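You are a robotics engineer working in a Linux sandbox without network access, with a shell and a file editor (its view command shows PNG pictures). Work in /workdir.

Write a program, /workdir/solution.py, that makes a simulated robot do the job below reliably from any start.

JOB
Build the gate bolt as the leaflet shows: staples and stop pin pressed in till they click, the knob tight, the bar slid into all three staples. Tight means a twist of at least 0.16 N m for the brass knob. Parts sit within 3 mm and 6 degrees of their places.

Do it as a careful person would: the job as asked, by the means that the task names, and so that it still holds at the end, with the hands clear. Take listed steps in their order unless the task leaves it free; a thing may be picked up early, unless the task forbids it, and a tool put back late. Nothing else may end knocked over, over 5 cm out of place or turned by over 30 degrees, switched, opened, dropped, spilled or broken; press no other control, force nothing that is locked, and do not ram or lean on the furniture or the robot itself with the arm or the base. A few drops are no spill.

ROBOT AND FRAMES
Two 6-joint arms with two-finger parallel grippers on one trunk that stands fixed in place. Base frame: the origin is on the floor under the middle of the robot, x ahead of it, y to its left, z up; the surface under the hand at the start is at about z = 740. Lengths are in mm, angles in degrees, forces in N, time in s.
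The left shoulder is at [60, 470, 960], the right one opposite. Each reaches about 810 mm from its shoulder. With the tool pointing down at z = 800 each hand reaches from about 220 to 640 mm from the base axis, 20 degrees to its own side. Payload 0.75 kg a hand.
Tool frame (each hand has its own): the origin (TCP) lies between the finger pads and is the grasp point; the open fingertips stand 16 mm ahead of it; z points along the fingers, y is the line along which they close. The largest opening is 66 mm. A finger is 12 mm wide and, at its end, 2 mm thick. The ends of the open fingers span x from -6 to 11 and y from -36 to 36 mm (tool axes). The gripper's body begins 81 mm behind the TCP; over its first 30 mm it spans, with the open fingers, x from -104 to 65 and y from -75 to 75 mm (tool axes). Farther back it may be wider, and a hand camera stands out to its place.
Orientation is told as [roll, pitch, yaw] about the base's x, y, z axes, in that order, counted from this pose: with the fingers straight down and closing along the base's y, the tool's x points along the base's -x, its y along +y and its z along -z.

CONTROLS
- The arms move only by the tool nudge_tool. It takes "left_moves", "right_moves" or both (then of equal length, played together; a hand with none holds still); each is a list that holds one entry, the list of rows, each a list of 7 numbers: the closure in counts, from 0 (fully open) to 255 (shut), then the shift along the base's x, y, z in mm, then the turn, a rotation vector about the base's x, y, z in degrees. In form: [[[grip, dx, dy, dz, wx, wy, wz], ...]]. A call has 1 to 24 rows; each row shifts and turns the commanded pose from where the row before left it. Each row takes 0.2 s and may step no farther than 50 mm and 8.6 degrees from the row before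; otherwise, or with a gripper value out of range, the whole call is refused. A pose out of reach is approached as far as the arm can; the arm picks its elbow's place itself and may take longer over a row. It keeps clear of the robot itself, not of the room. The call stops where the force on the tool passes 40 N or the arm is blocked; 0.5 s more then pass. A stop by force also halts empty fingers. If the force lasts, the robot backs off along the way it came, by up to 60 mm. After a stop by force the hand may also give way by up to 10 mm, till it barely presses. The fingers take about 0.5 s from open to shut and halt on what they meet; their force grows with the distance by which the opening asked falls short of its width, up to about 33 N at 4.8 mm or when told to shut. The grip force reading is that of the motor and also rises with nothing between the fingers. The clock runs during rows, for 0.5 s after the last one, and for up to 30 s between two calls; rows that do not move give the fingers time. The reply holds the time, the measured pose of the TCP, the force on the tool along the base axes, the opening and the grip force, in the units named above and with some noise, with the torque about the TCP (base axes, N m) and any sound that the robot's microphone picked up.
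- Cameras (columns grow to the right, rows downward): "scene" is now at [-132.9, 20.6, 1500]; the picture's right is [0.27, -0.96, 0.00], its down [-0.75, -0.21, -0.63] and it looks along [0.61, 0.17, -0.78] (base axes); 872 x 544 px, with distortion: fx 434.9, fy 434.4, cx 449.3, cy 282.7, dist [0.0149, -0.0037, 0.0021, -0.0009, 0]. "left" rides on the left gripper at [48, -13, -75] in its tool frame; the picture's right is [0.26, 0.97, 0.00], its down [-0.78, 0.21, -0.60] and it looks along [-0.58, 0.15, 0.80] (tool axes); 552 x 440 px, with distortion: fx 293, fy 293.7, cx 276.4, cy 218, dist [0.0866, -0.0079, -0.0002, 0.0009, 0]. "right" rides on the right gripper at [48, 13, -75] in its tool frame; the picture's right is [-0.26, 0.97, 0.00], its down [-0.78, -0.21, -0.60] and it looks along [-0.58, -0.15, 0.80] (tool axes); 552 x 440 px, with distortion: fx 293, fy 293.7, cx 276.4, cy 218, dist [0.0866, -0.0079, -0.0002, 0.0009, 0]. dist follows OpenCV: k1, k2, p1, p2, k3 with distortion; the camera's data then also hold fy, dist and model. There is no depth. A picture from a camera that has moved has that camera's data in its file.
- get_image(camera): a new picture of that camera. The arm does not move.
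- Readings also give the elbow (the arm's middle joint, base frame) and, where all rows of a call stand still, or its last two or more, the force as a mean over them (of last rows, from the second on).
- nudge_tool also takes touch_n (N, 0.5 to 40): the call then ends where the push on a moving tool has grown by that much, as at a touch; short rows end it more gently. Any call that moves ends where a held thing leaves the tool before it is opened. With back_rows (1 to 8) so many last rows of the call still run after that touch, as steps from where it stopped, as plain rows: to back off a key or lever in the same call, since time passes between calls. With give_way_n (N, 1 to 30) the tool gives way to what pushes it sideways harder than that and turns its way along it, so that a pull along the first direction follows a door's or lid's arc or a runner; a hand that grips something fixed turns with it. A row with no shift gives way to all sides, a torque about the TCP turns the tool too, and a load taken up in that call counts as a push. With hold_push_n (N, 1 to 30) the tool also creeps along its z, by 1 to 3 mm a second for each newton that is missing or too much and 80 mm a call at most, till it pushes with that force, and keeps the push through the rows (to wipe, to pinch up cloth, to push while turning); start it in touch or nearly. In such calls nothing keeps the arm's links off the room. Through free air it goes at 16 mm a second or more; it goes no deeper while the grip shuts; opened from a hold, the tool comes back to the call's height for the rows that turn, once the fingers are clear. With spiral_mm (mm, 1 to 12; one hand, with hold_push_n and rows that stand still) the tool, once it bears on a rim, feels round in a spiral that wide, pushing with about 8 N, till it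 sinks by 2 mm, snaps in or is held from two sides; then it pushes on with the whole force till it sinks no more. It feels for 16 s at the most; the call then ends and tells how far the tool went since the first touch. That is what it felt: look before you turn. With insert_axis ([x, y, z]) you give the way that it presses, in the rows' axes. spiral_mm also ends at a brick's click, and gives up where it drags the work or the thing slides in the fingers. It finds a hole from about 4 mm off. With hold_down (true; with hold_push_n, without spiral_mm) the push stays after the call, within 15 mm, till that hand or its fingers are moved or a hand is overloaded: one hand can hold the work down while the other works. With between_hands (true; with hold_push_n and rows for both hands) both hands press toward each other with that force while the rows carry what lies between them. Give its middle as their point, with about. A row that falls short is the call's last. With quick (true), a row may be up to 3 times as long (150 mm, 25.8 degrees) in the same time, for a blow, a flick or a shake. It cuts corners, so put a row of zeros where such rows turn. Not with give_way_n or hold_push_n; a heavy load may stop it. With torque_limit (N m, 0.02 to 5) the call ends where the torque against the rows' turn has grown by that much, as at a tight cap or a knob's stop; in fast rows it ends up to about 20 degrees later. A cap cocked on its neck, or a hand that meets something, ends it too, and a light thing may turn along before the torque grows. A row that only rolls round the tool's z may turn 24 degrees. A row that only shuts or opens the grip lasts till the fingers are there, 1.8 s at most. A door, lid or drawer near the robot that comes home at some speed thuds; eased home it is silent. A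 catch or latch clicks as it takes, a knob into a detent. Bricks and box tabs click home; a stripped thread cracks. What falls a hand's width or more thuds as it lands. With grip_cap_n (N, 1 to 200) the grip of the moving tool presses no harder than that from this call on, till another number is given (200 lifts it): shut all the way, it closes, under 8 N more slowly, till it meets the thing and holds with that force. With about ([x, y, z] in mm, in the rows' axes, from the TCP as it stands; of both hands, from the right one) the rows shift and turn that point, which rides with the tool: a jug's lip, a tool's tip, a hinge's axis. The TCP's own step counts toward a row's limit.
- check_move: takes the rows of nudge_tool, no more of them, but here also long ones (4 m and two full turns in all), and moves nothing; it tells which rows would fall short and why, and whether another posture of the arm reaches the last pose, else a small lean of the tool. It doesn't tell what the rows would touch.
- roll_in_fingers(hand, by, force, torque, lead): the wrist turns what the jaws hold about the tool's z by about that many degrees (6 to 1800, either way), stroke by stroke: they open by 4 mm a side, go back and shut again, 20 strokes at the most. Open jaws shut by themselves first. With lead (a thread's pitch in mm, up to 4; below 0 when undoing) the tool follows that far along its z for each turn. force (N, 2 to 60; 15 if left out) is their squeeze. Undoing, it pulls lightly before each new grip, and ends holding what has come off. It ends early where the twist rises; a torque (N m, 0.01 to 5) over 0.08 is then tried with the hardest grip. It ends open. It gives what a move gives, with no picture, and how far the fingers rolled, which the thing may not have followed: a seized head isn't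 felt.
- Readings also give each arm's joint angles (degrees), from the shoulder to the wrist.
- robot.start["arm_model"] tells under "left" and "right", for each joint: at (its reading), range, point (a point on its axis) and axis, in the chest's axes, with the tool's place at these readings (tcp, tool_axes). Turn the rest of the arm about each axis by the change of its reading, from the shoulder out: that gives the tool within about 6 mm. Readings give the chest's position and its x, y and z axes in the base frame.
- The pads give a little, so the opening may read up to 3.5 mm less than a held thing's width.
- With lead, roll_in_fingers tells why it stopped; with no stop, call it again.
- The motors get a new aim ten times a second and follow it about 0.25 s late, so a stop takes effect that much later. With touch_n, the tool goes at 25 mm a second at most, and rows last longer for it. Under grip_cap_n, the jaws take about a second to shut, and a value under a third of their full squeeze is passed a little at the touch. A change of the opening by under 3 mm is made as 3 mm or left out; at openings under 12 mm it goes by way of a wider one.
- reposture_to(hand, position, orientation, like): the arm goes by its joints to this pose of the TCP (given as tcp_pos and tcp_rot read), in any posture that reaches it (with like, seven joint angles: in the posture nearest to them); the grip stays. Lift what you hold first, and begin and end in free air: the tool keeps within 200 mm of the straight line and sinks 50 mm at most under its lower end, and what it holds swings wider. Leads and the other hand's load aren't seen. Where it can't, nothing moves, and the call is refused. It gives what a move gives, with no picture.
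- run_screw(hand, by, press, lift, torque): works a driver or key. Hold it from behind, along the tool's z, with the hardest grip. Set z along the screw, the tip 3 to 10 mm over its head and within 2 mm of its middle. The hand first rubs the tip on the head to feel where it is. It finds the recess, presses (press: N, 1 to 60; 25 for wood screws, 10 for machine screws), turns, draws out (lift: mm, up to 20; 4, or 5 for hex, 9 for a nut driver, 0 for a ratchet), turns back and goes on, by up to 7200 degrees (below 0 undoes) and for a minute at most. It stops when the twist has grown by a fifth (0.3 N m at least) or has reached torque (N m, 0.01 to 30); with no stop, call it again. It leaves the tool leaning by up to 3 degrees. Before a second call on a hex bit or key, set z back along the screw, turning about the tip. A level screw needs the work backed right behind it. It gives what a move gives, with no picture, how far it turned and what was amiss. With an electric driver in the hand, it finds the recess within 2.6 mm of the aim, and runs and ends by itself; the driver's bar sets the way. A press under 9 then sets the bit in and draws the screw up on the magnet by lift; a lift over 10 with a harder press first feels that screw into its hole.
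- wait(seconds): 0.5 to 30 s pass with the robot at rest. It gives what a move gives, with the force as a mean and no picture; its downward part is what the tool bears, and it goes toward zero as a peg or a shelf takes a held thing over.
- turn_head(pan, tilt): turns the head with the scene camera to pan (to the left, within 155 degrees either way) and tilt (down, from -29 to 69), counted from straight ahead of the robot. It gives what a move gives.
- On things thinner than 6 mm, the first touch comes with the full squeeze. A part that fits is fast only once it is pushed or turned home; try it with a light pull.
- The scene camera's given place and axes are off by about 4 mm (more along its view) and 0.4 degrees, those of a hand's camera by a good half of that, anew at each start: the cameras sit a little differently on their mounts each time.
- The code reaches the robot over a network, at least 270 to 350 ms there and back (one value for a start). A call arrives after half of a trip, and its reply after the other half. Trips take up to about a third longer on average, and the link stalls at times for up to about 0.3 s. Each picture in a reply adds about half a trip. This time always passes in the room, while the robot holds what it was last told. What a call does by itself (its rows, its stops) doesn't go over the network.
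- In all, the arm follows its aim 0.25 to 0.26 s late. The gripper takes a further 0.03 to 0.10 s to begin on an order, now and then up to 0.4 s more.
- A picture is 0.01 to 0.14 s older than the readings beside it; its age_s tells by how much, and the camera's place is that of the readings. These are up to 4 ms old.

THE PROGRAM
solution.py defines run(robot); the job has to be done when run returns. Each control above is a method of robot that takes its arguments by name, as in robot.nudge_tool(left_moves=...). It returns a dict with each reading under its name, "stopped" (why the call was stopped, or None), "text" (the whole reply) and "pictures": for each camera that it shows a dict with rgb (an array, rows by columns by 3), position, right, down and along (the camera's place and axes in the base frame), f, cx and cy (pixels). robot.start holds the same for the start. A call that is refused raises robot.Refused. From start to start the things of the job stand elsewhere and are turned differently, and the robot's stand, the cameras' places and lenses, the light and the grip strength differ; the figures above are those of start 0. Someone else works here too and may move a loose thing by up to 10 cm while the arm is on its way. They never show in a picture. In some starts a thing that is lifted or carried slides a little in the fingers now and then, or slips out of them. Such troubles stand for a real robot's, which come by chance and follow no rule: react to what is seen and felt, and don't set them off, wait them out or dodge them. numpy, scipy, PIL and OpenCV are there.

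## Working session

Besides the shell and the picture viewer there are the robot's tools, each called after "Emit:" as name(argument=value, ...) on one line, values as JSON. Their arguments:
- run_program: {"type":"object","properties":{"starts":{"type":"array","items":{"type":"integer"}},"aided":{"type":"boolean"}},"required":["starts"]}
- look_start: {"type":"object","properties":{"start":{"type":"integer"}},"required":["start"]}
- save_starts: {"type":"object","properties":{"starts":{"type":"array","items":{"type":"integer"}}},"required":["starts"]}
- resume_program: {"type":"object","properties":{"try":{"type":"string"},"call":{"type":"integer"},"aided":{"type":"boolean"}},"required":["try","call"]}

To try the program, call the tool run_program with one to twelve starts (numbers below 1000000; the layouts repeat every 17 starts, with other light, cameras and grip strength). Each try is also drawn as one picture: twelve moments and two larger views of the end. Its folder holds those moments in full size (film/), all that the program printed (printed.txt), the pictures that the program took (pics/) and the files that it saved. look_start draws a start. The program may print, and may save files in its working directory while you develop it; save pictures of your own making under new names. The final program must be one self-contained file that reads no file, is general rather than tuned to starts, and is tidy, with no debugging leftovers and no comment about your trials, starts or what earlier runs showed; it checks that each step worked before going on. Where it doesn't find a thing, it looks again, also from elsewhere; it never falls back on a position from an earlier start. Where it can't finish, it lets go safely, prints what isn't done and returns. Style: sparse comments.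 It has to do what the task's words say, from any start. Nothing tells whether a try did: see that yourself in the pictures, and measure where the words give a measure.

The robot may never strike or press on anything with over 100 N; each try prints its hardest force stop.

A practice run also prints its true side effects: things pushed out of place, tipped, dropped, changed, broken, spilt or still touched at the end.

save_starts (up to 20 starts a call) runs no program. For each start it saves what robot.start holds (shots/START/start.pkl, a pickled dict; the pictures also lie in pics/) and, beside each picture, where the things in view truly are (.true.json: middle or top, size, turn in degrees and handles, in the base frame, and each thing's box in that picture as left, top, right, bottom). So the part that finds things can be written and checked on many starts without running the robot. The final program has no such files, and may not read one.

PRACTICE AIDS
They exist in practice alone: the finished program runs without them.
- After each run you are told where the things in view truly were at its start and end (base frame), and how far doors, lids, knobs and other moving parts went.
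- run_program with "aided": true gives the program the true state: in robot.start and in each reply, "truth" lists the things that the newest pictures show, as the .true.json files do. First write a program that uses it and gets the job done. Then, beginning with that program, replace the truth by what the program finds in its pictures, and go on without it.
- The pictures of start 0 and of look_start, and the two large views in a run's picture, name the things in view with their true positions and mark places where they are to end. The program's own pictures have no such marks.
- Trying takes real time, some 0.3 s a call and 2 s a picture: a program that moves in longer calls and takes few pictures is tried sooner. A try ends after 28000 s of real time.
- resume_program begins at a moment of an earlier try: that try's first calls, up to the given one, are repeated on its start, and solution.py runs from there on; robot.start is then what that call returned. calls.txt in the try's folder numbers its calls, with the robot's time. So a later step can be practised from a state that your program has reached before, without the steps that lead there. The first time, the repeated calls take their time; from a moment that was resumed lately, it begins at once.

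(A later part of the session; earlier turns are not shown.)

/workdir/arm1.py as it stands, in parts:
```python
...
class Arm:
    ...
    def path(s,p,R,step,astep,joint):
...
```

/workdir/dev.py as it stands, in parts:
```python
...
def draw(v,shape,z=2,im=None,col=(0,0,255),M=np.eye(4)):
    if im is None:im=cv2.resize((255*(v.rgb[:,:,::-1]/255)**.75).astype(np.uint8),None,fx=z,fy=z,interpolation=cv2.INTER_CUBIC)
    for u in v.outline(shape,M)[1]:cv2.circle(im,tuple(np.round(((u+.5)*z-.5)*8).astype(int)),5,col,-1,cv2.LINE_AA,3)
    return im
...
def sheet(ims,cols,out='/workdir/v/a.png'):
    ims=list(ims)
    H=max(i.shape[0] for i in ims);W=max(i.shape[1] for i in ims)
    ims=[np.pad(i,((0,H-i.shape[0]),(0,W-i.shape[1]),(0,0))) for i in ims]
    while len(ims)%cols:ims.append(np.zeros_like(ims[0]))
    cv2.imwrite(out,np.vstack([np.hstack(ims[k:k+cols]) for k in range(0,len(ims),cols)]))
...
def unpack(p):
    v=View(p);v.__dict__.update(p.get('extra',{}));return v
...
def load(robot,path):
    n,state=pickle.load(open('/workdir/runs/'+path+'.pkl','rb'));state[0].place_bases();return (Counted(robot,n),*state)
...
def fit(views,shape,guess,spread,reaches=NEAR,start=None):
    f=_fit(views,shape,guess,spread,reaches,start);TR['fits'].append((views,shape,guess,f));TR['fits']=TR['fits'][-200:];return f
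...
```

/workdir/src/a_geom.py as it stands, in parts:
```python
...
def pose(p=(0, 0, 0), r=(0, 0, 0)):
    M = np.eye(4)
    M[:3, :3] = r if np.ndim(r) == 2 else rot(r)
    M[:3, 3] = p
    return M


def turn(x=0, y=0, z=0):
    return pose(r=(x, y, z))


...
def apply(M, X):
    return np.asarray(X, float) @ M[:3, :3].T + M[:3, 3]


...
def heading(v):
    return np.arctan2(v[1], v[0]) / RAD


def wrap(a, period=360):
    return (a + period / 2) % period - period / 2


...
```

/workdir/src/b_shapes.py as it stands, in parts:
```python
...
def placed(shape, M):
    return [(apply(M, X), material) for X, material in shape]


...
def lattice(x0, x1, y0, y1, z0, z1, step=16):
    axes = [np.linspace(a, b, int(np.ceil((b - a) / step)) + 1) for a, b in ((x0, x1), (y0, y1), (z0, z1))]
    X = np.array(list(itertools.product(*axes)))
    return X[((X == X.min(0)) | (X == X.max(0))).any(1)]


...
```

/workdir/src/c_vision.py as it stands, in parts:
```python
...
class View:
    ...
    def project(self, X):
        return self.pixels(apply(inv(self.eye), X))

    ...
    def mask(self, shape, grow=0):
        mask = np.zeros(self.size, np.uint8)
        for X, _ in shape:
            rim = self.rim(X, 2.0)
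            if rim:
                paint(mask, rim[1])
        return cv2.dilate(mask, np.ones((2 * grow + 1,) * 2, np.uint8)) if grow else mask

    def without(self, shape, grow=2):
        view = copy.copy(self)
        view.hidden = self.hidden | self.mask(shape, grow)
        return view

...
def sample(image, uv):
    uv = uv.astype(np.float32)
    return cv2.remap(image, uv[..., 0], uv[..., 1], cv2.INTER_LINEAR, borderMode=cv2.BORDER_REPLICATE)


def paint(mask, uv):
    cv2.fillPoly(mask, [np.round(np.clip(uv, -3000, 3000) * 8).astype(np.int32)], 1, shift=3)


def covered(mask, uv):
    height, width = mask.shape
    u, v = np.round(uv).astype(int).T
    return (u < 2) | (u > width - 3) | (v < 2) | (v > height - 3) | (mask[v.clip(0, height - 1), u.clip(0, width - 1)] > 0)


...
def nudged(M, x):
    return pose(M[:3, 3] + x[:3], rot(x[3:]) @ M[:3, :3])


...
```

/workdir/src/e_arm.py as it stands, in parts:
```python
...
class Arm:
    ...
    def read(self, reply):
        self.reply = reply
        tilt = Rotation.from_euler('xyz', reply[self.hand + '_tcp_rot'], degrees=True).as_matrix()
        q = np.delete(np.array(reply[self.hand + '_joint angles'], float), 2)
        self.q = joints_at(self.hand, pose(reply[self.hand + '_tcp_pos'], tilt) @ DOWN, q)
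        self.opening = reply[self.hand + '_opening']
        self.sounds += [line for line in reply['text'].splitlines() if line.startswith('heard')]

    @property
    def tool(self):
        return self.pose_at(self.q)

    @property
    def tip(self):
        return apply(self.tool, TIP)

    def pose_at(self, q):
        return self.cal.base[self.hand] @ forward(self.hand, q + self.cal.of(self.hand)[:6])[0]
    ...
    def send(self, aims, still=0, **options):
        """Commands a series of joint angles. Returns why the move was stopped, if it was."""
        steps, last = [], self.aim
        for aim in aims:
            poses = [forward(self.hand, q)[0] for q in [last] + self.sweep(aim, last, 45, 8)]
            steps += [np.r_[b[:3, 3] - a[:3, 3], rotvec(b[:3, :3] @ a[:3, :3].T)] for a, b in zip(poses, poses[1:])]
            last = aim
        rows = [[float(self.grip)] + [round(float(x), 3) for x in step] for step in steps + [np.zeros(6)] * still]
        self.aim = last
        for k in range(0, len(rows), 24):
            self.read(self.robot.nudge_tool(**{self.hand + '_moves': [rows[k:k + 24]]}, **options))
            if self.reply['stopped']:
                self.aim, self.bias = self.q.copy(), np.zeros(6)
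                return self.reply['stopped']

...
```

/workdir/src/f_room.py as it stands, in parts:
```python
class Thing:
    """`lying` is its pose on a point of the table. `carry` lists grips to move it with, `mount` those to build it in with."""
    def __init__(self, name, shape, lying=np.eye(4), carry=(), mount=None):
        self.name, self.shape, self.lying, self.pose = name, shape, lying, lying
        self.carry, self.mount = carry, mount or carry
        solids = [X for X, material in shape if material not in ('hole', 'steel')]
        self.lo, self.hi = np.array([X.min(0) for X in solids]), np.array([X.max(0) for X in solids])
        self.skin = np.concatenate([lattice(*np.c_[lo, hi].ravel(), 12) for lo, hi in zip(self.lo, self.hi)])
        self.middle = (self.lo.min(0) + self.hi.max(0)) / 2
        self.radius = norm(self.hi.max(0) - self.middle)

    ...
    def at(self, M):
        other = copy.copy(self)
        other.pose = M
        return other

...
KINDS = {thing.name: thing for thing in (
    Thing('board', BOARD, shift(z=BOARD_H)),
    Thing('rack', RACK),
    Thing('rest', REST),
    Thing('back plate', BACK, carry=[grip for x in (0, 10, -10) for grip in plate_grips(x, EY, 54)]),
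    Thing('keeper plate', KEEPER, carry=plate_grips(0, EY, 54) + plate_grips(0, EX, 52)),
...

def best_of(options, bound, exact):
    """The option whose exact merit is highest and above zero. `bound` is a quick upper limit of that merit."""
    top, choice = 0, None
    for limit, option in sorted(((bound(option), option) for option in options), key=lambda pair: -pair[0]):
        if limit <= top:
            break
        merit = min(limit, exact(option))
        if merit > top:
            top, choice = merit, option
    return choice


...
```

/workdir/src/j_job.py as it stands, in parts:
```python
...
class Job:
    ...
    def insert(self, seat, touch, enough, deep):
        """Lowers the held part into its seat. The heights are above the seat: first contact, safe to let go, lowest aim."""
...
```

Emit:
run_program(starts=[26,27,28,29,30,31,32,33], aided=true)

```text
start 26: the program ran to its end; ended at 11 s after 4 calls; force stops 0; side effects: none; picture: runs/022_start26/film.png
truly, at the start (base frame, mm): oak show board middle [546.0, 180.0, 758.0], turned -101.0 degrees; back plate middle [515.0, 557.0, 756.0], turned 31.0 degrees; keeper plate middle [403.0, 259.0, 742.0], turned 103.0 degrees; slide bar middle [467.0, 371.0, 749.0], turned -4.0 degrees; guide staple middle [317.0, -200.0, 747.0], turned 2.0 degrees; guide staple middle [315.0, 146.0, 747.0], turned 152.0 degrees; guide staple middle [410.0, 146.0, 747.0], turned -149.0 degrees; brass knob middle [384.0, -266.0, 753.0], turned 119.0 degrees; stop pin middle [462.0, -213.0, 748.0], turned -77.0 degrees; staple rack middle [370.0, -80.0, 752.0], turned -90.0 degrees
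truly, at the end (base frame, mm): oak show board middle [546.0, 180.0, 758.0], turned -101.0 degrees; back plate middle [515.0, 557.0, 756.0], turned 31.0 degrees; keeper plate middle [403.0, 259.0, 742.0], turned 103.0 degrees; slide bar middle [467.0, 371.0, 749.0], turned -4.0 degrees; guide staple middle [317.0, -200.0, 747.0], turned 2.0 degrees; guide staple middle [315.0, 146.0, 747.0], turned 152.0 degrees; guide staple middle [410.0, 146.0, 747.0], turned -149.0 degrees; brass knob middle [384.0, -266.0, 753.0], turned 119.0 degrees; stop pin middle [462.0, -213.0, 748.0], turned -77.0 degrees; plate rest middle [460.0, 500.0, 747.0], turned -93.0 degrees

start 27: the program ran to its end; ended at 10 s after 4 calls; force stops 0; side effects: none; picture: runs/022_start27/film.png
truly, at the start (base frame, mm): oak show board middle [525.0, 160.0, 758.0], turned -90.0 degrees; back plate middle [539.0, 494.0, 742.0], turned -62.0 degrees; keeper plate middle [308.0, 307.0, 742.0], turned -174.0 degrees; slide bar middle [330.0, 166.0, 746.0], turned -105.0 degrees; guide staple middle [643.0, 91.0, 747.0], turned 64.0 degrees; guide staple middle [496.0, -123.0, 747.0], turned 115.0 degrees; guide staple middle [412.0, 101.0, 747.0], turned 104.0 degrees; brass knob middle [526.0, -29.0, 753.0], turned -118.0 degrees; stop pin middle [347.0, -261.0, 748.0], turned -58.0 degrees; plate rest middle [395.0, 470.0, 747.0], turned -90.0 degrees; staple rack middle [370.0, -80.0, 752.0], turned -90.0 degrees
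truly, at the end (base frame, mm): oak show board middle [525.0, 160.0, 758.0], turned -90.0 degrees; back plate middle [539.0, 494.0, 742.0], turned -62.0 degrees; keeper plate middle [308.0, 307.0, 742.0], turned -174.0 degrees; slide bar middle [330.0, 166.0, 746.0], turned -105.0 degrees; guide staple middle [643.0, 91.0, 747.0], turned 64.0 degrees; guide staple middle [496.0, -123.0, 747.0], turned 115.0 degrees; guide staple middle [412.0, 101.0, 747.0], turned 104.0 degrees; brass knob middle [526.0, -29.0, 753.0], turned -118.0 degrees; stop pin middle [347.0, -261.0, 748.0], turned -58.0 degrees; plate rest middle [395.0, 470.0, 747.0], turned -90.0 degrees

start 28: the program ran to its end; ended at 10 s after 4 calls; force stops 0; side effects: none; picture: runs/022_start28/film.png
truly, at the start (base frame, mm): oak show board middle [499.0, 173.0, 758.0], turned -175.0 degrees; back plate middle [313.0, 386.0, 756.0], turned 90.0 degrees; keeper plate middle [575.0, 420.0, 742.0], turned 122.0 degrees; slide bar middle [544.0, 294.0, 746.0], turned -12.0 degrees; guide staple middle [296.0, -182.0, 747.0], turned -157.0 degrees; guide staple middle [316.0, 46.0, 747.0], turned 113.0 degrees; guide staple middle [551.0, 35.0, 747.0], turned 47.0 degrees; brass knob middle [428.0, -216.0, 753.0], turned -139.0 degrees; stop pin middle [302.0, -93.0, 748.0], turned -118.0 degrees; plate rest middle [370.0, 390.0, 747.0], turned -92.0 degrees; staple rack middle [370.0, -180.0, 752.0], turned -90.0 degrees; leaflet middle [794.0, 157.0, 873.0], turned -83.0 degrees
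truly, at the end (base frame, mm): oak show board middle [499.0, 173.0, 758.0], turned -175.0 degrees; back plate middle [313.0, 386.0, 756.0], turned 90.0 degrees; keeper plate middle [575.0, 420.0, 742.0], turned 122.0 degrees; slide bar middle [544.0, 294.0, 746.0], turned -12.0 degrees; guide staple middle [296.0, -182.0, 747.0], turned -157.0 degrees; guide staple middle [316.0, 46.0, 747.0], turned 113.0 degrees; guide staple middle [551.0, 35.0, 747.0], turned 47.0 degrees; brass knob middle [428.0, -216.0, 753.0], turned -139.0 degrees; stop pin middle [302.0, -93.0, 748.0], turned -118.0 degrees; plate rest middle [370.0, 390.0, 747.0], turned -92.0 degrees; staple rack middle [370.0, -180.0, 752.0], turned -90.0 degrees

start 29: the program ran to its end; ended at 10 s after 4 calls; force stops 0; side effects: none; picture: runs/022_start29/film.png
truly, at the start (base frame, mm): oak show board middle [559.0, 133.0, 758.0], turned 79.0 degrees; back plate middle [410.0, 581.0, 756.0], turned -171.0 degrees; keeper plate middle [356.0, 268.0, 742.0], turned -4.0 degrees; slide bar middle [530.0, 403.0, 746.0], turned -101.0 degrees; guide staple middle [348.0, 109.0, 747.0], turned -176.0 degrees; guide staple middle [386.0, -277.0, 747.0], turned -37.0 degrees; guide staple middle [325.0, -108.0, 747.0], turned -84.0 degrees; brass knob middle [302.0, -51.0, 753.0], turned 60.0 degrees; stop pin middle [450.0, -75.0, 748.0], turned 16.0 degrees; staple rack middle [370.0, -80.0, 752.0], turned -90.0 degrees; plate rest middle [358.0, 495.0, 747.0], turned -91.0 degrees
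truly, at the end (base frame, mm): oak show board middle [559.0, 133.0, 758.0], turned 79.0 degrees; back plate middle [410.0, 581.0, 756.0], turned -171.0 degrees; keeper plate middle [356.0, 268.0, 742.0], turned -4.0 degrees; slide bar middle [530.0, 403.0, 746.0], turned -101.0 degrees; guide staple middle [348.0, 109.0, 747.0], turned -176.0 degrees; guide staple middle [386.0, -277.0, 747.0], turned -37.0 degrees; guide staple middle [325.0, -108.0, 747.0], turned -84.0 degrees; brass knob middle [302.0, -51.0, 753.0], turned 60.0 degrees; stop pin middle [450.0, -75.0, 748.0], turned 16.0 degrees; plate rest middle [358.0, 495.0, 747.0], turned -91.0 degrees

start 30: the program ran to its end; ended at 10 s after 4 calls; force stops 0; side effects: none; picture: runs/022_start30/film.png
truly, at the start (base frame, mm): oak show board middle [617.0, 202.0, 758.0], turned -89.0 degrees; back plate middle [420.0, 537.0, 756.0], turned -147.0 degrees; keeper plate middle [336.0, 312.0, 742.0], turned -140.0 degrees; slide bar middle [445.0, 275.0, 746.0], turned 62.0 degrees; guide staple middle [374.0, -242.0, 747.0], turned 94.0 degrees; guide staple middle [298.0, 204.0, 747.0], turned 110.0 degrees; guide staple middle [345.0, 131.0, 747.0], turned 34.0 degrees; brass knob middle [434.0, -168.0, 753.0], turned -138.0 degrees; stop pin middle [535.0, -27.0, 748.0], turned 93.0 degrees; staple rack middle [399.0, -62.0, 752.0], turned -96.0 degrees; plate rest middle [431.0, 539.0, 747.0], turned -71.0 degrees
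truly, at the end (base frame, mm): oak show board middle [617.0, 202.0, 758.0], turned -89.0 degrees; back plate middle [420.0, 537.0, 756.0], turned -147.0 degrees; keeper plate middle [336.0, 312.0, 742.0], turned -140.0 degrees; slide bar middle [445.0, 275.0, 746.0], turned 62.0 degrees; guide staple middle [374.0, -242.0, 747.0], turned 94.0 degrees; guide staple middle [298.0, 204.0, 747.0], turned 110.0 degrees; guide staple middle [345.0, 131.0, 747.0], turned 34.0 degrees; brass knob middle [434.0, -168.0, 753.0], turned -138.0 degrees; stop pin middle [535.0, -27.0, 748.0], turned 93.0 degrees; plate rest middle [431.0, 539.0, 747.0], turned -71.0 degrees

start 31: the program ran to its end; ended at 10 s after 4 calls; force stops 0; side effects: none; picture: runs/022_start31/film.png
truly, at the start (base frame, mm): oak show board middle [511.0, -42.0, 758.0], turned -95.0 degrees; back plate middle [339.0, -6.0, 742.0], turned -122.0 degrees; keeper plate middle [581.0, 233.0, 742.0], turned 152.0 degrees; slide bar middle [351.0, 284.0, 760.0], turned -91.0 degrees; guide staple middle [565.0, -299.0, 747.0], turned 172.0 degrees; guide staple middle [294.0, -302.0, 747.0], turned 124.0 degrees; guide staple middle [296.0, -144.0, 747.0], turned 161.0 degrees; brass knob middle [438.0, -255.0, 753.0], turned 69.0 degrees; stop pin middle [391.0, -118.0, 748.0], turned 118.0 degrees; plate rest middle [362.0, 242.0, 747.0], turned -85.0 degrees; staple rack middle [370.0, -280.0, 752.0], turned -90.0 degrees
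truly, at the end (base frame, mm): oak show board middle [511.0, -42.0, 758.0], turned -95.0 degrees; back plate middle [339.0, -6.0, 742.0], turned -122.0 degrees; keeper plate middle [581.0, 233.0, 742.0], turned 152.0 degrees; slide bar middle [351.0, 284.0, 760.0], turned -91.0 degrees; guide staple middle [565.0, -299.0, 747.0], turned 172.0 degrees; guide staple middle [294.0, -302.0, 747.0], turned 124.0 degrees; guide staple middle [296.0, -144.0, 747.0], turned 161.0 degrees; brass knob middle [438.0, -255.0, 753.0], turned 69.0 degrees; stop pin middle [391.0, -118.0, 748.0], turned 118.0 degrees; staple rack middle [370.0, -280.0, 752.0], turned -90.0 degrees; plate rest middle [362.0, 242.0, 747.0], turned -85.0 degrees

start 32: the program ran to its end; ended at 10 s after 4 calls; force stops 0; side effects: none; picture: runs/022_start32/film.png
truly, at the start (base frame, mm): oak show board middle [566.0, -16.0, 758.0], turned -91.0 degrees; back plate middle [368.0, 379.0, 753.0], turned 49.0 degrees; keeper plate middle [345.0, 174.0, 756.0], turned -176.0 degrees; slide bar middle [593.0, 228.0, 746.0], turned -154.0 degrees; guide staple middle [295.0, -233.0, 747.0], turned 68.0 degrees; guide staple middle [376.0, 41.0, 747.0], turned -43.0 degrees; guide staple middle [458.0, 5.0, 747.0], turned 140.0 degrees; brass knob middle [358.0, -79.0, 753.0], turned 65.0 degrees; stop pin middle [475.0, -229.0, 748.0], turned -83.0 degrees; staple rack middle [370.0, -280.0, 752.0], turned -90.0 degrees; plate rest middle [370.0, 238.0, 747.0], turned -99.0 degrees
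truly, at the end (base frame, mm): oak show board middle [566.0, -16.0, 758.0], turned -91.0 degrees; back plate middle [368.0, 379.0, 753.0], turned 49.0 degrees; keeper plate middle [345.0, 174.0, 756.0], turned -176.0 degrees; slide bar middle [593.0, 228.0, 746.0], turned -154.0 degrees; guide staple middle [295.0, -233.0, 747.0], turned 68.0 degrees; guide staple middle [376.0, 41.0, 747.0], turned -43.0 degrees; guide staple middle [458.0, 5.0, 747.0], turned 140.0 degrees; brass knob middle [358.0, -79.0, 753.0], turned 65.0 degrees; stop pin middle [475.0, -229.0, 748.0], turned -83.0 degrees; staple rack middle [370.0, -280.0, 752.0], turned -90.0 degrees; plate rest middle [370.0, 238.0, 747.0], turned -99.0 degrees

start 33: the program ran to its end; ended at 10 s after 4 calls; force stops 0; side effects: none; picture: runs/022_start33/film.png
truly, at the start (base frame, mm): oak show board middle [590.0, -94.0, 758.0], turned 107.0 degrees; back plate middle [507.0, 357.0, 756.0], turned 96.0 degrees; keeper plate middle [503.0, 173.0, 756.0], turned -54.0 degrees; slide bar middle [326.0, 74.0, 746.0], turned -108.0 degrees; guide staple middle [448.0, -44.0, 747.0], turned -85.0 degrees; guide staple middle [308.0, -97.0, 747.0], turned 122.0 degrees; guide staple middle [569.0, -315.0, 747.0], turned -81.0 degrees; brass knob middle [383.0, -130.0, 753.0], turned 22.0 degrees; stop pin middle [467.0, -168.0, 748.0], turned -15.0 degrees; staple rack middle [353.0, -271.0, 752.0], turned -93.0 degrees; plate rest middle [507.0, 240.0, 747.0], turned -71.0 degrees
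truly, at the end (base frame, mm): oak show board middle [590.0, -94.0, 758.0], turned 107.0 degrees; back plate middle [507.0, 357.0, 756.0], turned 96.0 degrees; keeper plate middle [503.0, 173.0, 756.0], turned -54.0 degrees; slide bar middle [326.0, 74.0, 746.0], turned -108.0 degrees; guide staple middle [448.0, -44.0, 747.0], turned -85.0 degrees; guide staple middle [308.0, -97.0, 747.0], turned 122.0 degrees; guide staple middle [569.0, -315.0, 747.0], turned -81.0 degrees; brass knob middle [383.0, -130.0, 753.0], turned 22.0 degrees; stop pin middle [467.0, -168.0, 748.0], turned -15.0 degrees; staple rack middle [353.0, -271.0, 752.0], turned -93.0 degrees
```

```bash
cd /workdir
cat > /tmp/p.py <<'E'
import sys;sys.path.insert(0,'/workdir')
from dev import *
ims=[]
for s in (17,22,27,31):
    p,T=pickle.load(open(f'/workdir/data/scene_{s}.pkl','rb'));v=unpack(p)
    X,Y=np.meshgrid(np.arange(860,200,-2.),np.arange(760,-620,-2.),indexing='ij')
    uv=v.project(np.stack([X,Y,0*X+748],-1))
    ims.append(sample(v.rgb,uv)[:,:,::-1]);ims.append((np.dstack([sample(v.maps[k],uv) for k in('steel','green','wood')]).clip(0,1)*255).astype(np.uint8))
    if s==17:cv2.imwrite('/workdir/v/b.png',v.rgb[:,:,::-1])
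sheet(ims,2)
E
python /tmp/p.py
```

```text
(no output)
```

View /workdir/v/a.png

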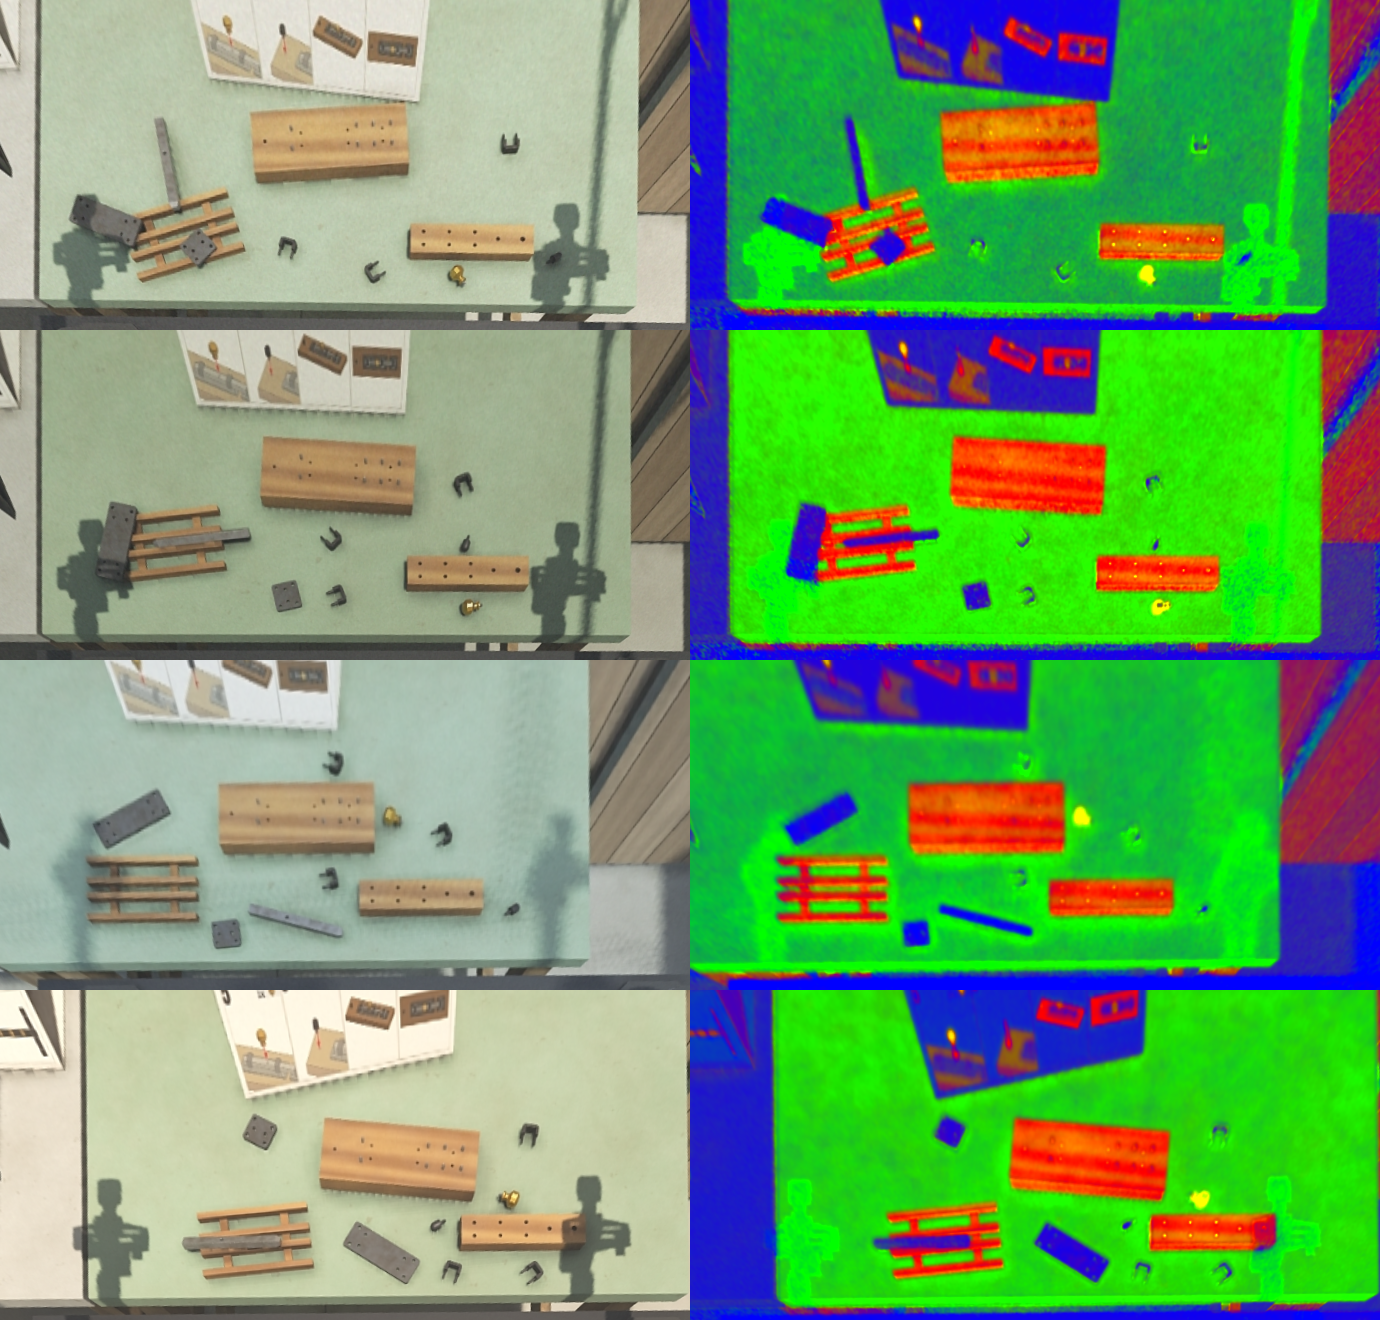

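```bash
cd /workdir && cat > src/h_find.py <<'E'


# What each kind is told by: material, step and range of the turns tried, size of a map cell, width of the rim compared with it.
LOOKS = {'board': ('wood', 6, 180, 4, 14), 'rack': ('wood', 6, 180, 4, 14), 'rest': ('wood', 6, 180, 3, 9),
         'back plate': ('steel', 8, 180, 3, 10), 'bar': ('steel', 4, 180, 3, 10), 'keeper plate': ('steel', 10, 180, 3, 10),
         'knob': ('brass', 20, 360, 2, 7), 'staple': ('metal', 15, 360, 2, 6), 'pin': ('metal', 20, 360, 2, 6)}
LEANING = ('back plate', 'keeper plate', 'bar')


def level_grid(middle, half, cell):
    x, y = np.meshgrid(*[middle[k] + cell * np.arange(-(half[k] // cell), half[k] // cell + 1) for k in (0, 1)], indexing='ij')
    return np.stack([x, y, np.full_like(x, middle[2], float)], -1)


def matches(view, thing, middle, half, count=1, fine=1.0):
    """The likeliest poses of a thing that lies within `half` of a point of a surface, by how it stands out from its rim."""
    material, step, span, cell, rim = LOOKS[thing.name]
    cell *= fine
    size = int((thing.radius + rim + 12) / cell)
    level = middle[2] + apply(thing.lying, thing.middle)[2]
    grid = level_grid((*middle[:2], level), np.add(half, size * cell), cell)
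    uv = view.project(grid)
    seen = ~covered(view.hidden, uv.reshape(-1, 2)).reshape(grid.shape[:2])
    if not seen.any():
        return []
    image = sample(view.maps[material], uv)
    around = [cv2.blur(a.astype(np.float32), (15, 15)) for a in (image * seen, seen)]
    image = np.where(seen, image, (around[0] + 0.02 * np.median(image[seen])) / (around[1] + 0.02)).astype(np.float32)
    eye, scores, yaws = view.eye[:3, 3], [], np.arange(0, span, step)
    for yaw in yaws:
        whole, inside = np.zeros((2, 2 * size + 1, 2 * size + 1), np.uint8)
        for X, kind in placed(thing.shape, pose(middle, (0, 0, yaw)) @ thing.lying):
            X = eye + (X - eye) * ((level - eye[2]) / (X[:, 2:] - eye[2]))
            hull = cv2.convexHull(((X - middle)[:, 1::-1] / cell + size).astype(np.float32))[:, 0]
            paint(whole, hull)
            if kind != 'hole':
                paint(inside, hull, int(material != 'wood' or kind == 'wood'))
        ring = cv2.dilate(whole, cv2.getStructuringElement(cv2.MORPH_ELLIPSE, (2 * int(rim / cell) + 1,) * 2)) - whole
        scores.append(cv2.matchTemplate(image, (inside / inside.sum() - ring / ring.sum()).astype(np.float32), cv2.TM_CCORR))
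    best, yaw, spots = np.max(scores, 0), yaws[np.argmax(scores, 0)], grid[size:-size, size:-size]
    best[~seen[size:-size, size:-size]] = 0
    found = []
    for _ in range(count):
        k = np.unravel_index(np.argmax(best), best.shape)
        found.append((float(best[k]), pose((*spots[k][:2], middle[2]), (0, 0, yaw[k])) @ thing.lying))
        best[norm(spots - spots[k], axis=2) < 22] = 0
    return found


def table_and_leaflet(view):
    """The view with all but the free table top hidden, and the leaflet that stands on it."""
    def outline(mask):
        contours = cv2.findContours(cv2.morphologyEx(mask.astype(np.uint8), cv2.MORPH_OPEN, np.ones((2, 2))), cv2.RETR_EXTERNAL, cv2.CHAIN_APPROX_NONE)[0]
        return cv2.approxPolyDP(cv2.convexHull(max(contours, key=cv2.contourArea)), 2, True)[:, 0] if contours else np.zeros((1, 2), int)

    grid = level_grid((550, 0, TABLE), (320, 860), 4)
    uv = view.project(grid)
    green, steel, light = (sample(view.maps[name], uv) for name in ('green', 'steel', 'light'))
    green = cv2.blur(green, (5, 5)) > 0.5 * np.percentile(green[:, 130:300], 65)
    corners = outline(green)
    table = np.zeros(green.shape, np.uint8)
    paint(table, corners)
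    free = np.zeros(view.size, np.uint8)
    paint(free, uv[corners[:, 1], corners[:, 0]])
    corners = outline((table > 0) & (steel > 0.6) & (light > np.median(light[green]) - 0.3) & (grid[..., 0] > 560))
    paint(free, uv[corners[:, 1], corners[:, 0]], 0)
    view = copy.copy(view)
    view.hidden = cv2.dilate(1 - free, np.ones((5, 5), np.uint8))
    corners = grid[corners[:, 1], corners[:, 0]]
    a, b = max(zip(corners, np.roll(corners, 1, 0)), key=lambda side: abs(side[0][1] - side[1][1]) - 2 * (side[0][0] + side[1][0]))
    if norm(a - b) < 250:
        a, b = np.array([700, 500, TABLE]), np.array([700, -400, TABLE])
    half = norm(a - b) / 2 + 10
    leaflet = Thing('leaflet', [(box(0, 60, -half, half, 0, 120), 'paper'), (box(20, 140, -half, half, 120, 275), 'paper')])
    return view, leaflet.at(pose((a + b) / 2, (0, 0, wrap(heading(a - b) - 90, 180))))


def search(views, thing, reach=24):
    """The best fit of a thing near where it is taken to be."""
    leans = thing.name in LEANING
    doubt = [10, 10, 8, 12, 12, 10] if leans else [10, 10, 0.5, 0.3, 0.3, 15]
    base = thing.centre - EZ * apply(thing.lying, thing.middle)[2]
    starts = [M for _, M in matches(views[0], thing, base, (reach, reach), 1, 0.5)]
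    if thing.name in ('bar', 'board', 'rack'):
        starts += [M @ turn(z=180) for M in starts]
    elif not leans:
        starts += [nudged(M @ pose(thing.middle), np.r_[0, 0, 0, 0, 0, yaw]) @ pose(-thing.middle) for M in starts for yaw in (180, 25, -25)]
    fits = [fit(views, thing.shape, M, doubt) for M in starts + [thing.pose]]
    return max(fits, key=lambda found: found.score)
E
python - <<'E'
p='/workdir/src/c_vision.py';s=open(p).read()
s=s.replace("def paint(mask, uv):","def paint(mask, uv, value=1):").replace("astype(np.int32)], 1, shift=3)","astype(np.int32)], value, shift=3)")
open(p,'w').write(s)
p='/workdir/src/f_room.py';s=open(p).read()
s=s.replace("""        self.skin = np.concatenate([lattice(*np.c_[lo, hi].ravel(), 12) for lo, hi in zip(self.lo, self.hi)])
""","").replace("""    @property
    def centre(self):""","""    @functools.cached_property
    def skin(self):
        return np.concatenate([lattice(*np.c_[lo, hi].ravel(), 12) for lo, hi in zip(self.lo, self.hi)])

    @property
    def centre(self):""")
s=s.replace("""

def best_of(""","""ROBOT = Thing('robot', [(box(0, 188, -700, 700, 700, 842), 'metal')] + [(box(0, 203, y - 90, y + 90, 700, 900), 'metal') for y in (-470, 470)])


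def best_of(""")
open(p,'w').write(s)
p='/workdir/src/e_arm.py';s=open(p).read()
s=s.replace("""            if self.reply['stopped']:
                self.aim, self.bias = self.q.copy(), np.zeros(6)
                return self.reply['stopped']""","""            if self.reply['stopped'] or 'out of reach' in self.reply['text']:
                self.aim, self.bias = self.q.copy(), np.zeros(6)
                return self.reply['stopped'] or 'it fell short'""")
open(p,'w').write(s)
E
cat > /tmp/det.py <<'E'
import sys;sys.path.insert(0,'/workdir')
from dev import *
ims=[]
for s in map(int,sys.argv[1:]) if sys.argv[1:] else range(17,34):
    p,T=pickle.load(open(f'/workdir/data/scene_{s}.pkl','rb'));v0=unpack(p);t0=time.time()
    T=[t for t in map(from_truth,T) if t]
    v,leaf=table_and_leaflet(v0);line=f'{s} leaf {leaf.pose[:2,3].round()} {heading(leaf.pose[:,0]):.0f} {leaf.hi[0,1]*2:.0f}|'
    im=draw(v,leaf.shape[:1] and [(leaf.shape[0][0],'metal')],2,M=leaf.pose)
    for name in('board','rack','back plate','bar','keeper plate','rest','knob','staple','staple','staple','pin'):
        k=KINDS[name];c=matches(v,k,np.array([470,50,TABLE+(7 if name in LEANING else 0)]),(220,680),2)
        th=k.at(c[0][1])
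        f=max((fit([v0],k.shape,th.pose@turn(z=d),[8,8,4 if name in LEANING else 2,.3,.3,8],(5,3,2)) for d in((0,180) if name in('board','bar','rack') else(0,))),key=lambda f:f.score)
        th.pose=f.pose
        e=min([norm((t.centre-th.centre)[:2]) for t in T if t.name==name]+[999])
        line+=f' {name[:4]} {c[0][0]:.2f}/{c[1][0]:.2f} e{e:.0f}'+('!!' if 12<e<999 else '')
        im=draw(v0,th.shape,2,im,M=th.pose)
        v=v.without(placed(th.shape,th.pose),3)
    print(line,f'{time.time()-t0:.1f}s');ims.append(im[150:900])
sheet(ims[:4],2)
E
python /tmp/det.py
```

```text
17 leaf [696. 134.] -6 434| boar 0.64/0.52 e7 rack 0.67/0.54 e3 back 0.57/0.42 e15!! bar 0.47/0.41 e14!! keep 0.66/0.25 e18!! rest 0.41/0.30 e12 knob 0.53/0.29 e12!! stap 0.50/0.49 e234!! stap 0.48/0.44 e8 stap 0.44/0.43 e5 pin 0.46/0.45 e332!! 0.9s
18 leaf [756.  90.] 1 440| boar 0.59/0.46 e12!! rack 0.61/0.49 e9 back 0.34/0.30 e9 bar 0.27/0.23 e12!! keep 0.53/0.25 e18!! rest 0.42/0.29 e14!! knob 0.49/0.32 e12!! stap 0.43/0.39 e9 stap 0.39/0.32 e11 stap 0.32/0.29 e314!! pin 0.36/0.27 e18!! 1.0s
19 leaf [734. -18.] 7 435| boar 0.74/0.58 e9 rack 0.73/0.62 e9 back 0.59/0.43 e9 bar 0.54/0.45 e6 keep 0.58/0.26 e10 rest 0.52/0.36 e8 knob 0.39/0.20 e9 stap 0.74/0.59 e10 stap 0.54/0.49 e8 stap 0.49/0.46 e9 pin 0.42/0.22 e6 1.0s
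20 leaf [734. 180.] -1 436| boar 0.69/0.55 e6 rack 0.71/0.57 e999 back 0.57/0.43 e7 bar 0.59/0.52 e9 keep 0.42/0.20 e3 rest 0.39/0.32 e5 knob 0.47/0.34 e16!! stap 0.48/0.44 e7 stap 0.44/0.42 e6 stap 0.42/0.32 e6 pin 0.47/0.34 e6 1.0s
21 leaf [638.  28.] 0 436| boar 0.67/0.52 e2 rack 0.61/0.49 e2 back 0.60/0.42 e9 bar 0.29/0.24 e8 keep 0.38/0.24 e2 rest 0.47/0.38 e6 knob 0.36/0.17 e4 stap 0.51/0.42 e1 stap 0.42/0.40 e357!! stap 0.39/0.38 e398!! pin 0.42/0.38 e318!! 1.0s
22 leaf [716. 120.] -2 340| boar 0.69/0.55 e7 rack 0.69/0.56 e8 back 0.62/0.46 e13!! bar 0.41/0.34 e9 keep 0.54/0.23 e5 rest 0.23/0.22 e39!! knob 0.41/0.19 e10 stap 0.66/0.55 e10 stap 0.55/0.53 e8 stap 0.53/0.35 e7 pin 0.52/0.32 e10 1.0s
23 leaf [694.  98.] 3 425| boar 0.71/0.55 e9 rack 0.69/0.56 e999 back 0.62/0.51 e13!! bar 0.51/0.45 e8 keep 0.51/0.21 e6 rest 0.22/0.18 e41!! knob 0.48/0.40 e10 stap 0.45/0.42 e9 stap 0.42/0.35 e8 stap 0.35/0.35 e9 pin 0.35/0.22 e553!! 1.0s
24 leaf [712. 142.] -1 424| boar 0.74/0.58 e4 rack 0.71/0.59 e3 back 0.57/0.46 e9 bar 0.53/0.44 e7 keep 0.55/0.26 e10 rest 0.49/0.35 e5 knob 0.43/0.22 e2 stap 0.59/0.52 e2 stap 0.52/0.51 e7 stap 0.51/0.38 e3 pin 0.40/0.24 e5 1.0s
25 leaf [714. 106.] 4 401| boar 0.75/0.62 e12 rack 0.74/0.59 e10 back 0.60/0.49 e16!! bar 0.56/0.46 e14!! keep 0.46/0.23 e11 rest 0.42/0.30 e10 knob 0.51/0.30 e10 stap 0.53/0.50 e15!! stap 0.50/0.48 e14!! stap 0.48/0.37 e10 pin 0.48/0.22 e12 1.0s
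26 leaf [744. 252.] -2 436| boar 0.74/0.60 e2 rack 0.72/0.58 e999 back 0.58/0.49 e12!! bar 0.42/0.38 e6 keep 0.44/0.19 e3 rest 0.37/0.31 e4 knob 0.55/0.26 e4 stap 0.53/0.52 e5 stap 0.52/0.50 e2 stap 0.50/0.32 e3 pin 0.48/0.24 e5 0.9s
27 leaf [748. 304.] -3 436| boar 0.73/0.58 e12 rack 0.73/0.60 e999 back 0.51/0.35 e5 bar 0.57/0.48 e6 keep 0.63/0.24 e4 rest 0.57/0.38 e9 knob 0.53/0.28 e13!! stap 0.45/0.40 e11 stap 0.40/0.35 e14!! stap 0.35/0.35 e184!! pin 0.36/0.27 e462!! 1.0s
28 leaf [704. 156.] 6 422| boar 0.74/0.60 e5 rack 0.72/0.58 e5 back 0.69/0.52 e7 bar 0.51/0.43 e9 keep 0.45/0.21 e8 rest 0.39/0.26 e3 knob 0.46/0.35 e11 stap 0.52/0.48 e6 stap 0.48/0.46 e4 stap 0.46/0.34 e5 pin 0.53/0.18 e5 1.1s
29 leaf [718. 208.] -3 437| boar 0.71/0.57 e8 rack 0.72/0.58 e999 back 0.55/0.42 e18!! bar 0.42/0.35 e5 keep 0.50/0.21 e4 rest 0.47/0.38 e9 knob 0.50/0.28 e6 stap 0.49/0.46 e7 stap 0.46/0.32 e7 stap 0.29/0.27 e6 pin 0.53/0.25 e8 1.0s
30 leaf [738. 178.] 3 441| boar 0.56/0.44 e10 rack 0.65/0.52 e999 back 0.59/0.48 e15!! bar 0.37/0.31 e5 keep 0.44/0.18 e3 rest 0.21/0.20 e31!! knob 0.43/0.12 e15!! stap 0.40/0.37 e8 stap 0.37/0.37 e6 stap 0.37/0.25 e6 pin 0.39/0.19 e11 1.0s
31 leaf [716.  26.] 13 361| boar 0.73/0.59 e5 rack 0.68/0.58 e2 back 0.66/0.47 e7 bar 0.48/0.41 e11 keep 0.54/0.22 e9 rest 0.26/0.25 e58!! knob 0.47/0.22 e3 stap 0.61/0.59 e5 stap 0.59/0.58 e2 stap 0.58/0.36 e1 pin 0.58/0.28 e2 1.0s
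32 leaf [712.  44.] 1 428| boar 0.77/0.60 e5 rack 0.73/0.59 e6 back 0.60/0.45 e7 bar 0.45/0.39 e6 keep 0.50/0.39 e8 rest 0.41/0.31 e3 knob 0.56/0.35 e4 stap 0.58/0.52 e7 stap 0.52/0.51 e4 stap 0.51/0.46 e3 pin 0.52/0.45 e8 0.9s
33 leaf [744. -68.] -6 438| boar 0.66/0.54 e4 rack 0.65/0.58 e1 back 0.57/0.40 e13!! bar 0.52/0.42 e3 keep 0.59/0.29 e12 rest 0.37/0.29 e999 knob 0.44/0.25 e6 stap 0.49/0.41 e3 stap 0.41/0.37 e4 stap 0.37/0.29 e5 pin 0.47/0.23 e4 1.0s
```

```bash
cd /workdir && python /tmp/det.py 17 21 22 27 >/dev/null; python -c "
import cv2;i=cv2.imread('v/a.png');cv2.imwrite('v/a.png',cv2.resize(i,None,fx=.55,fy=.55,interpolation=cv2.INTER_AREA))"
```

```text
(no output)
```

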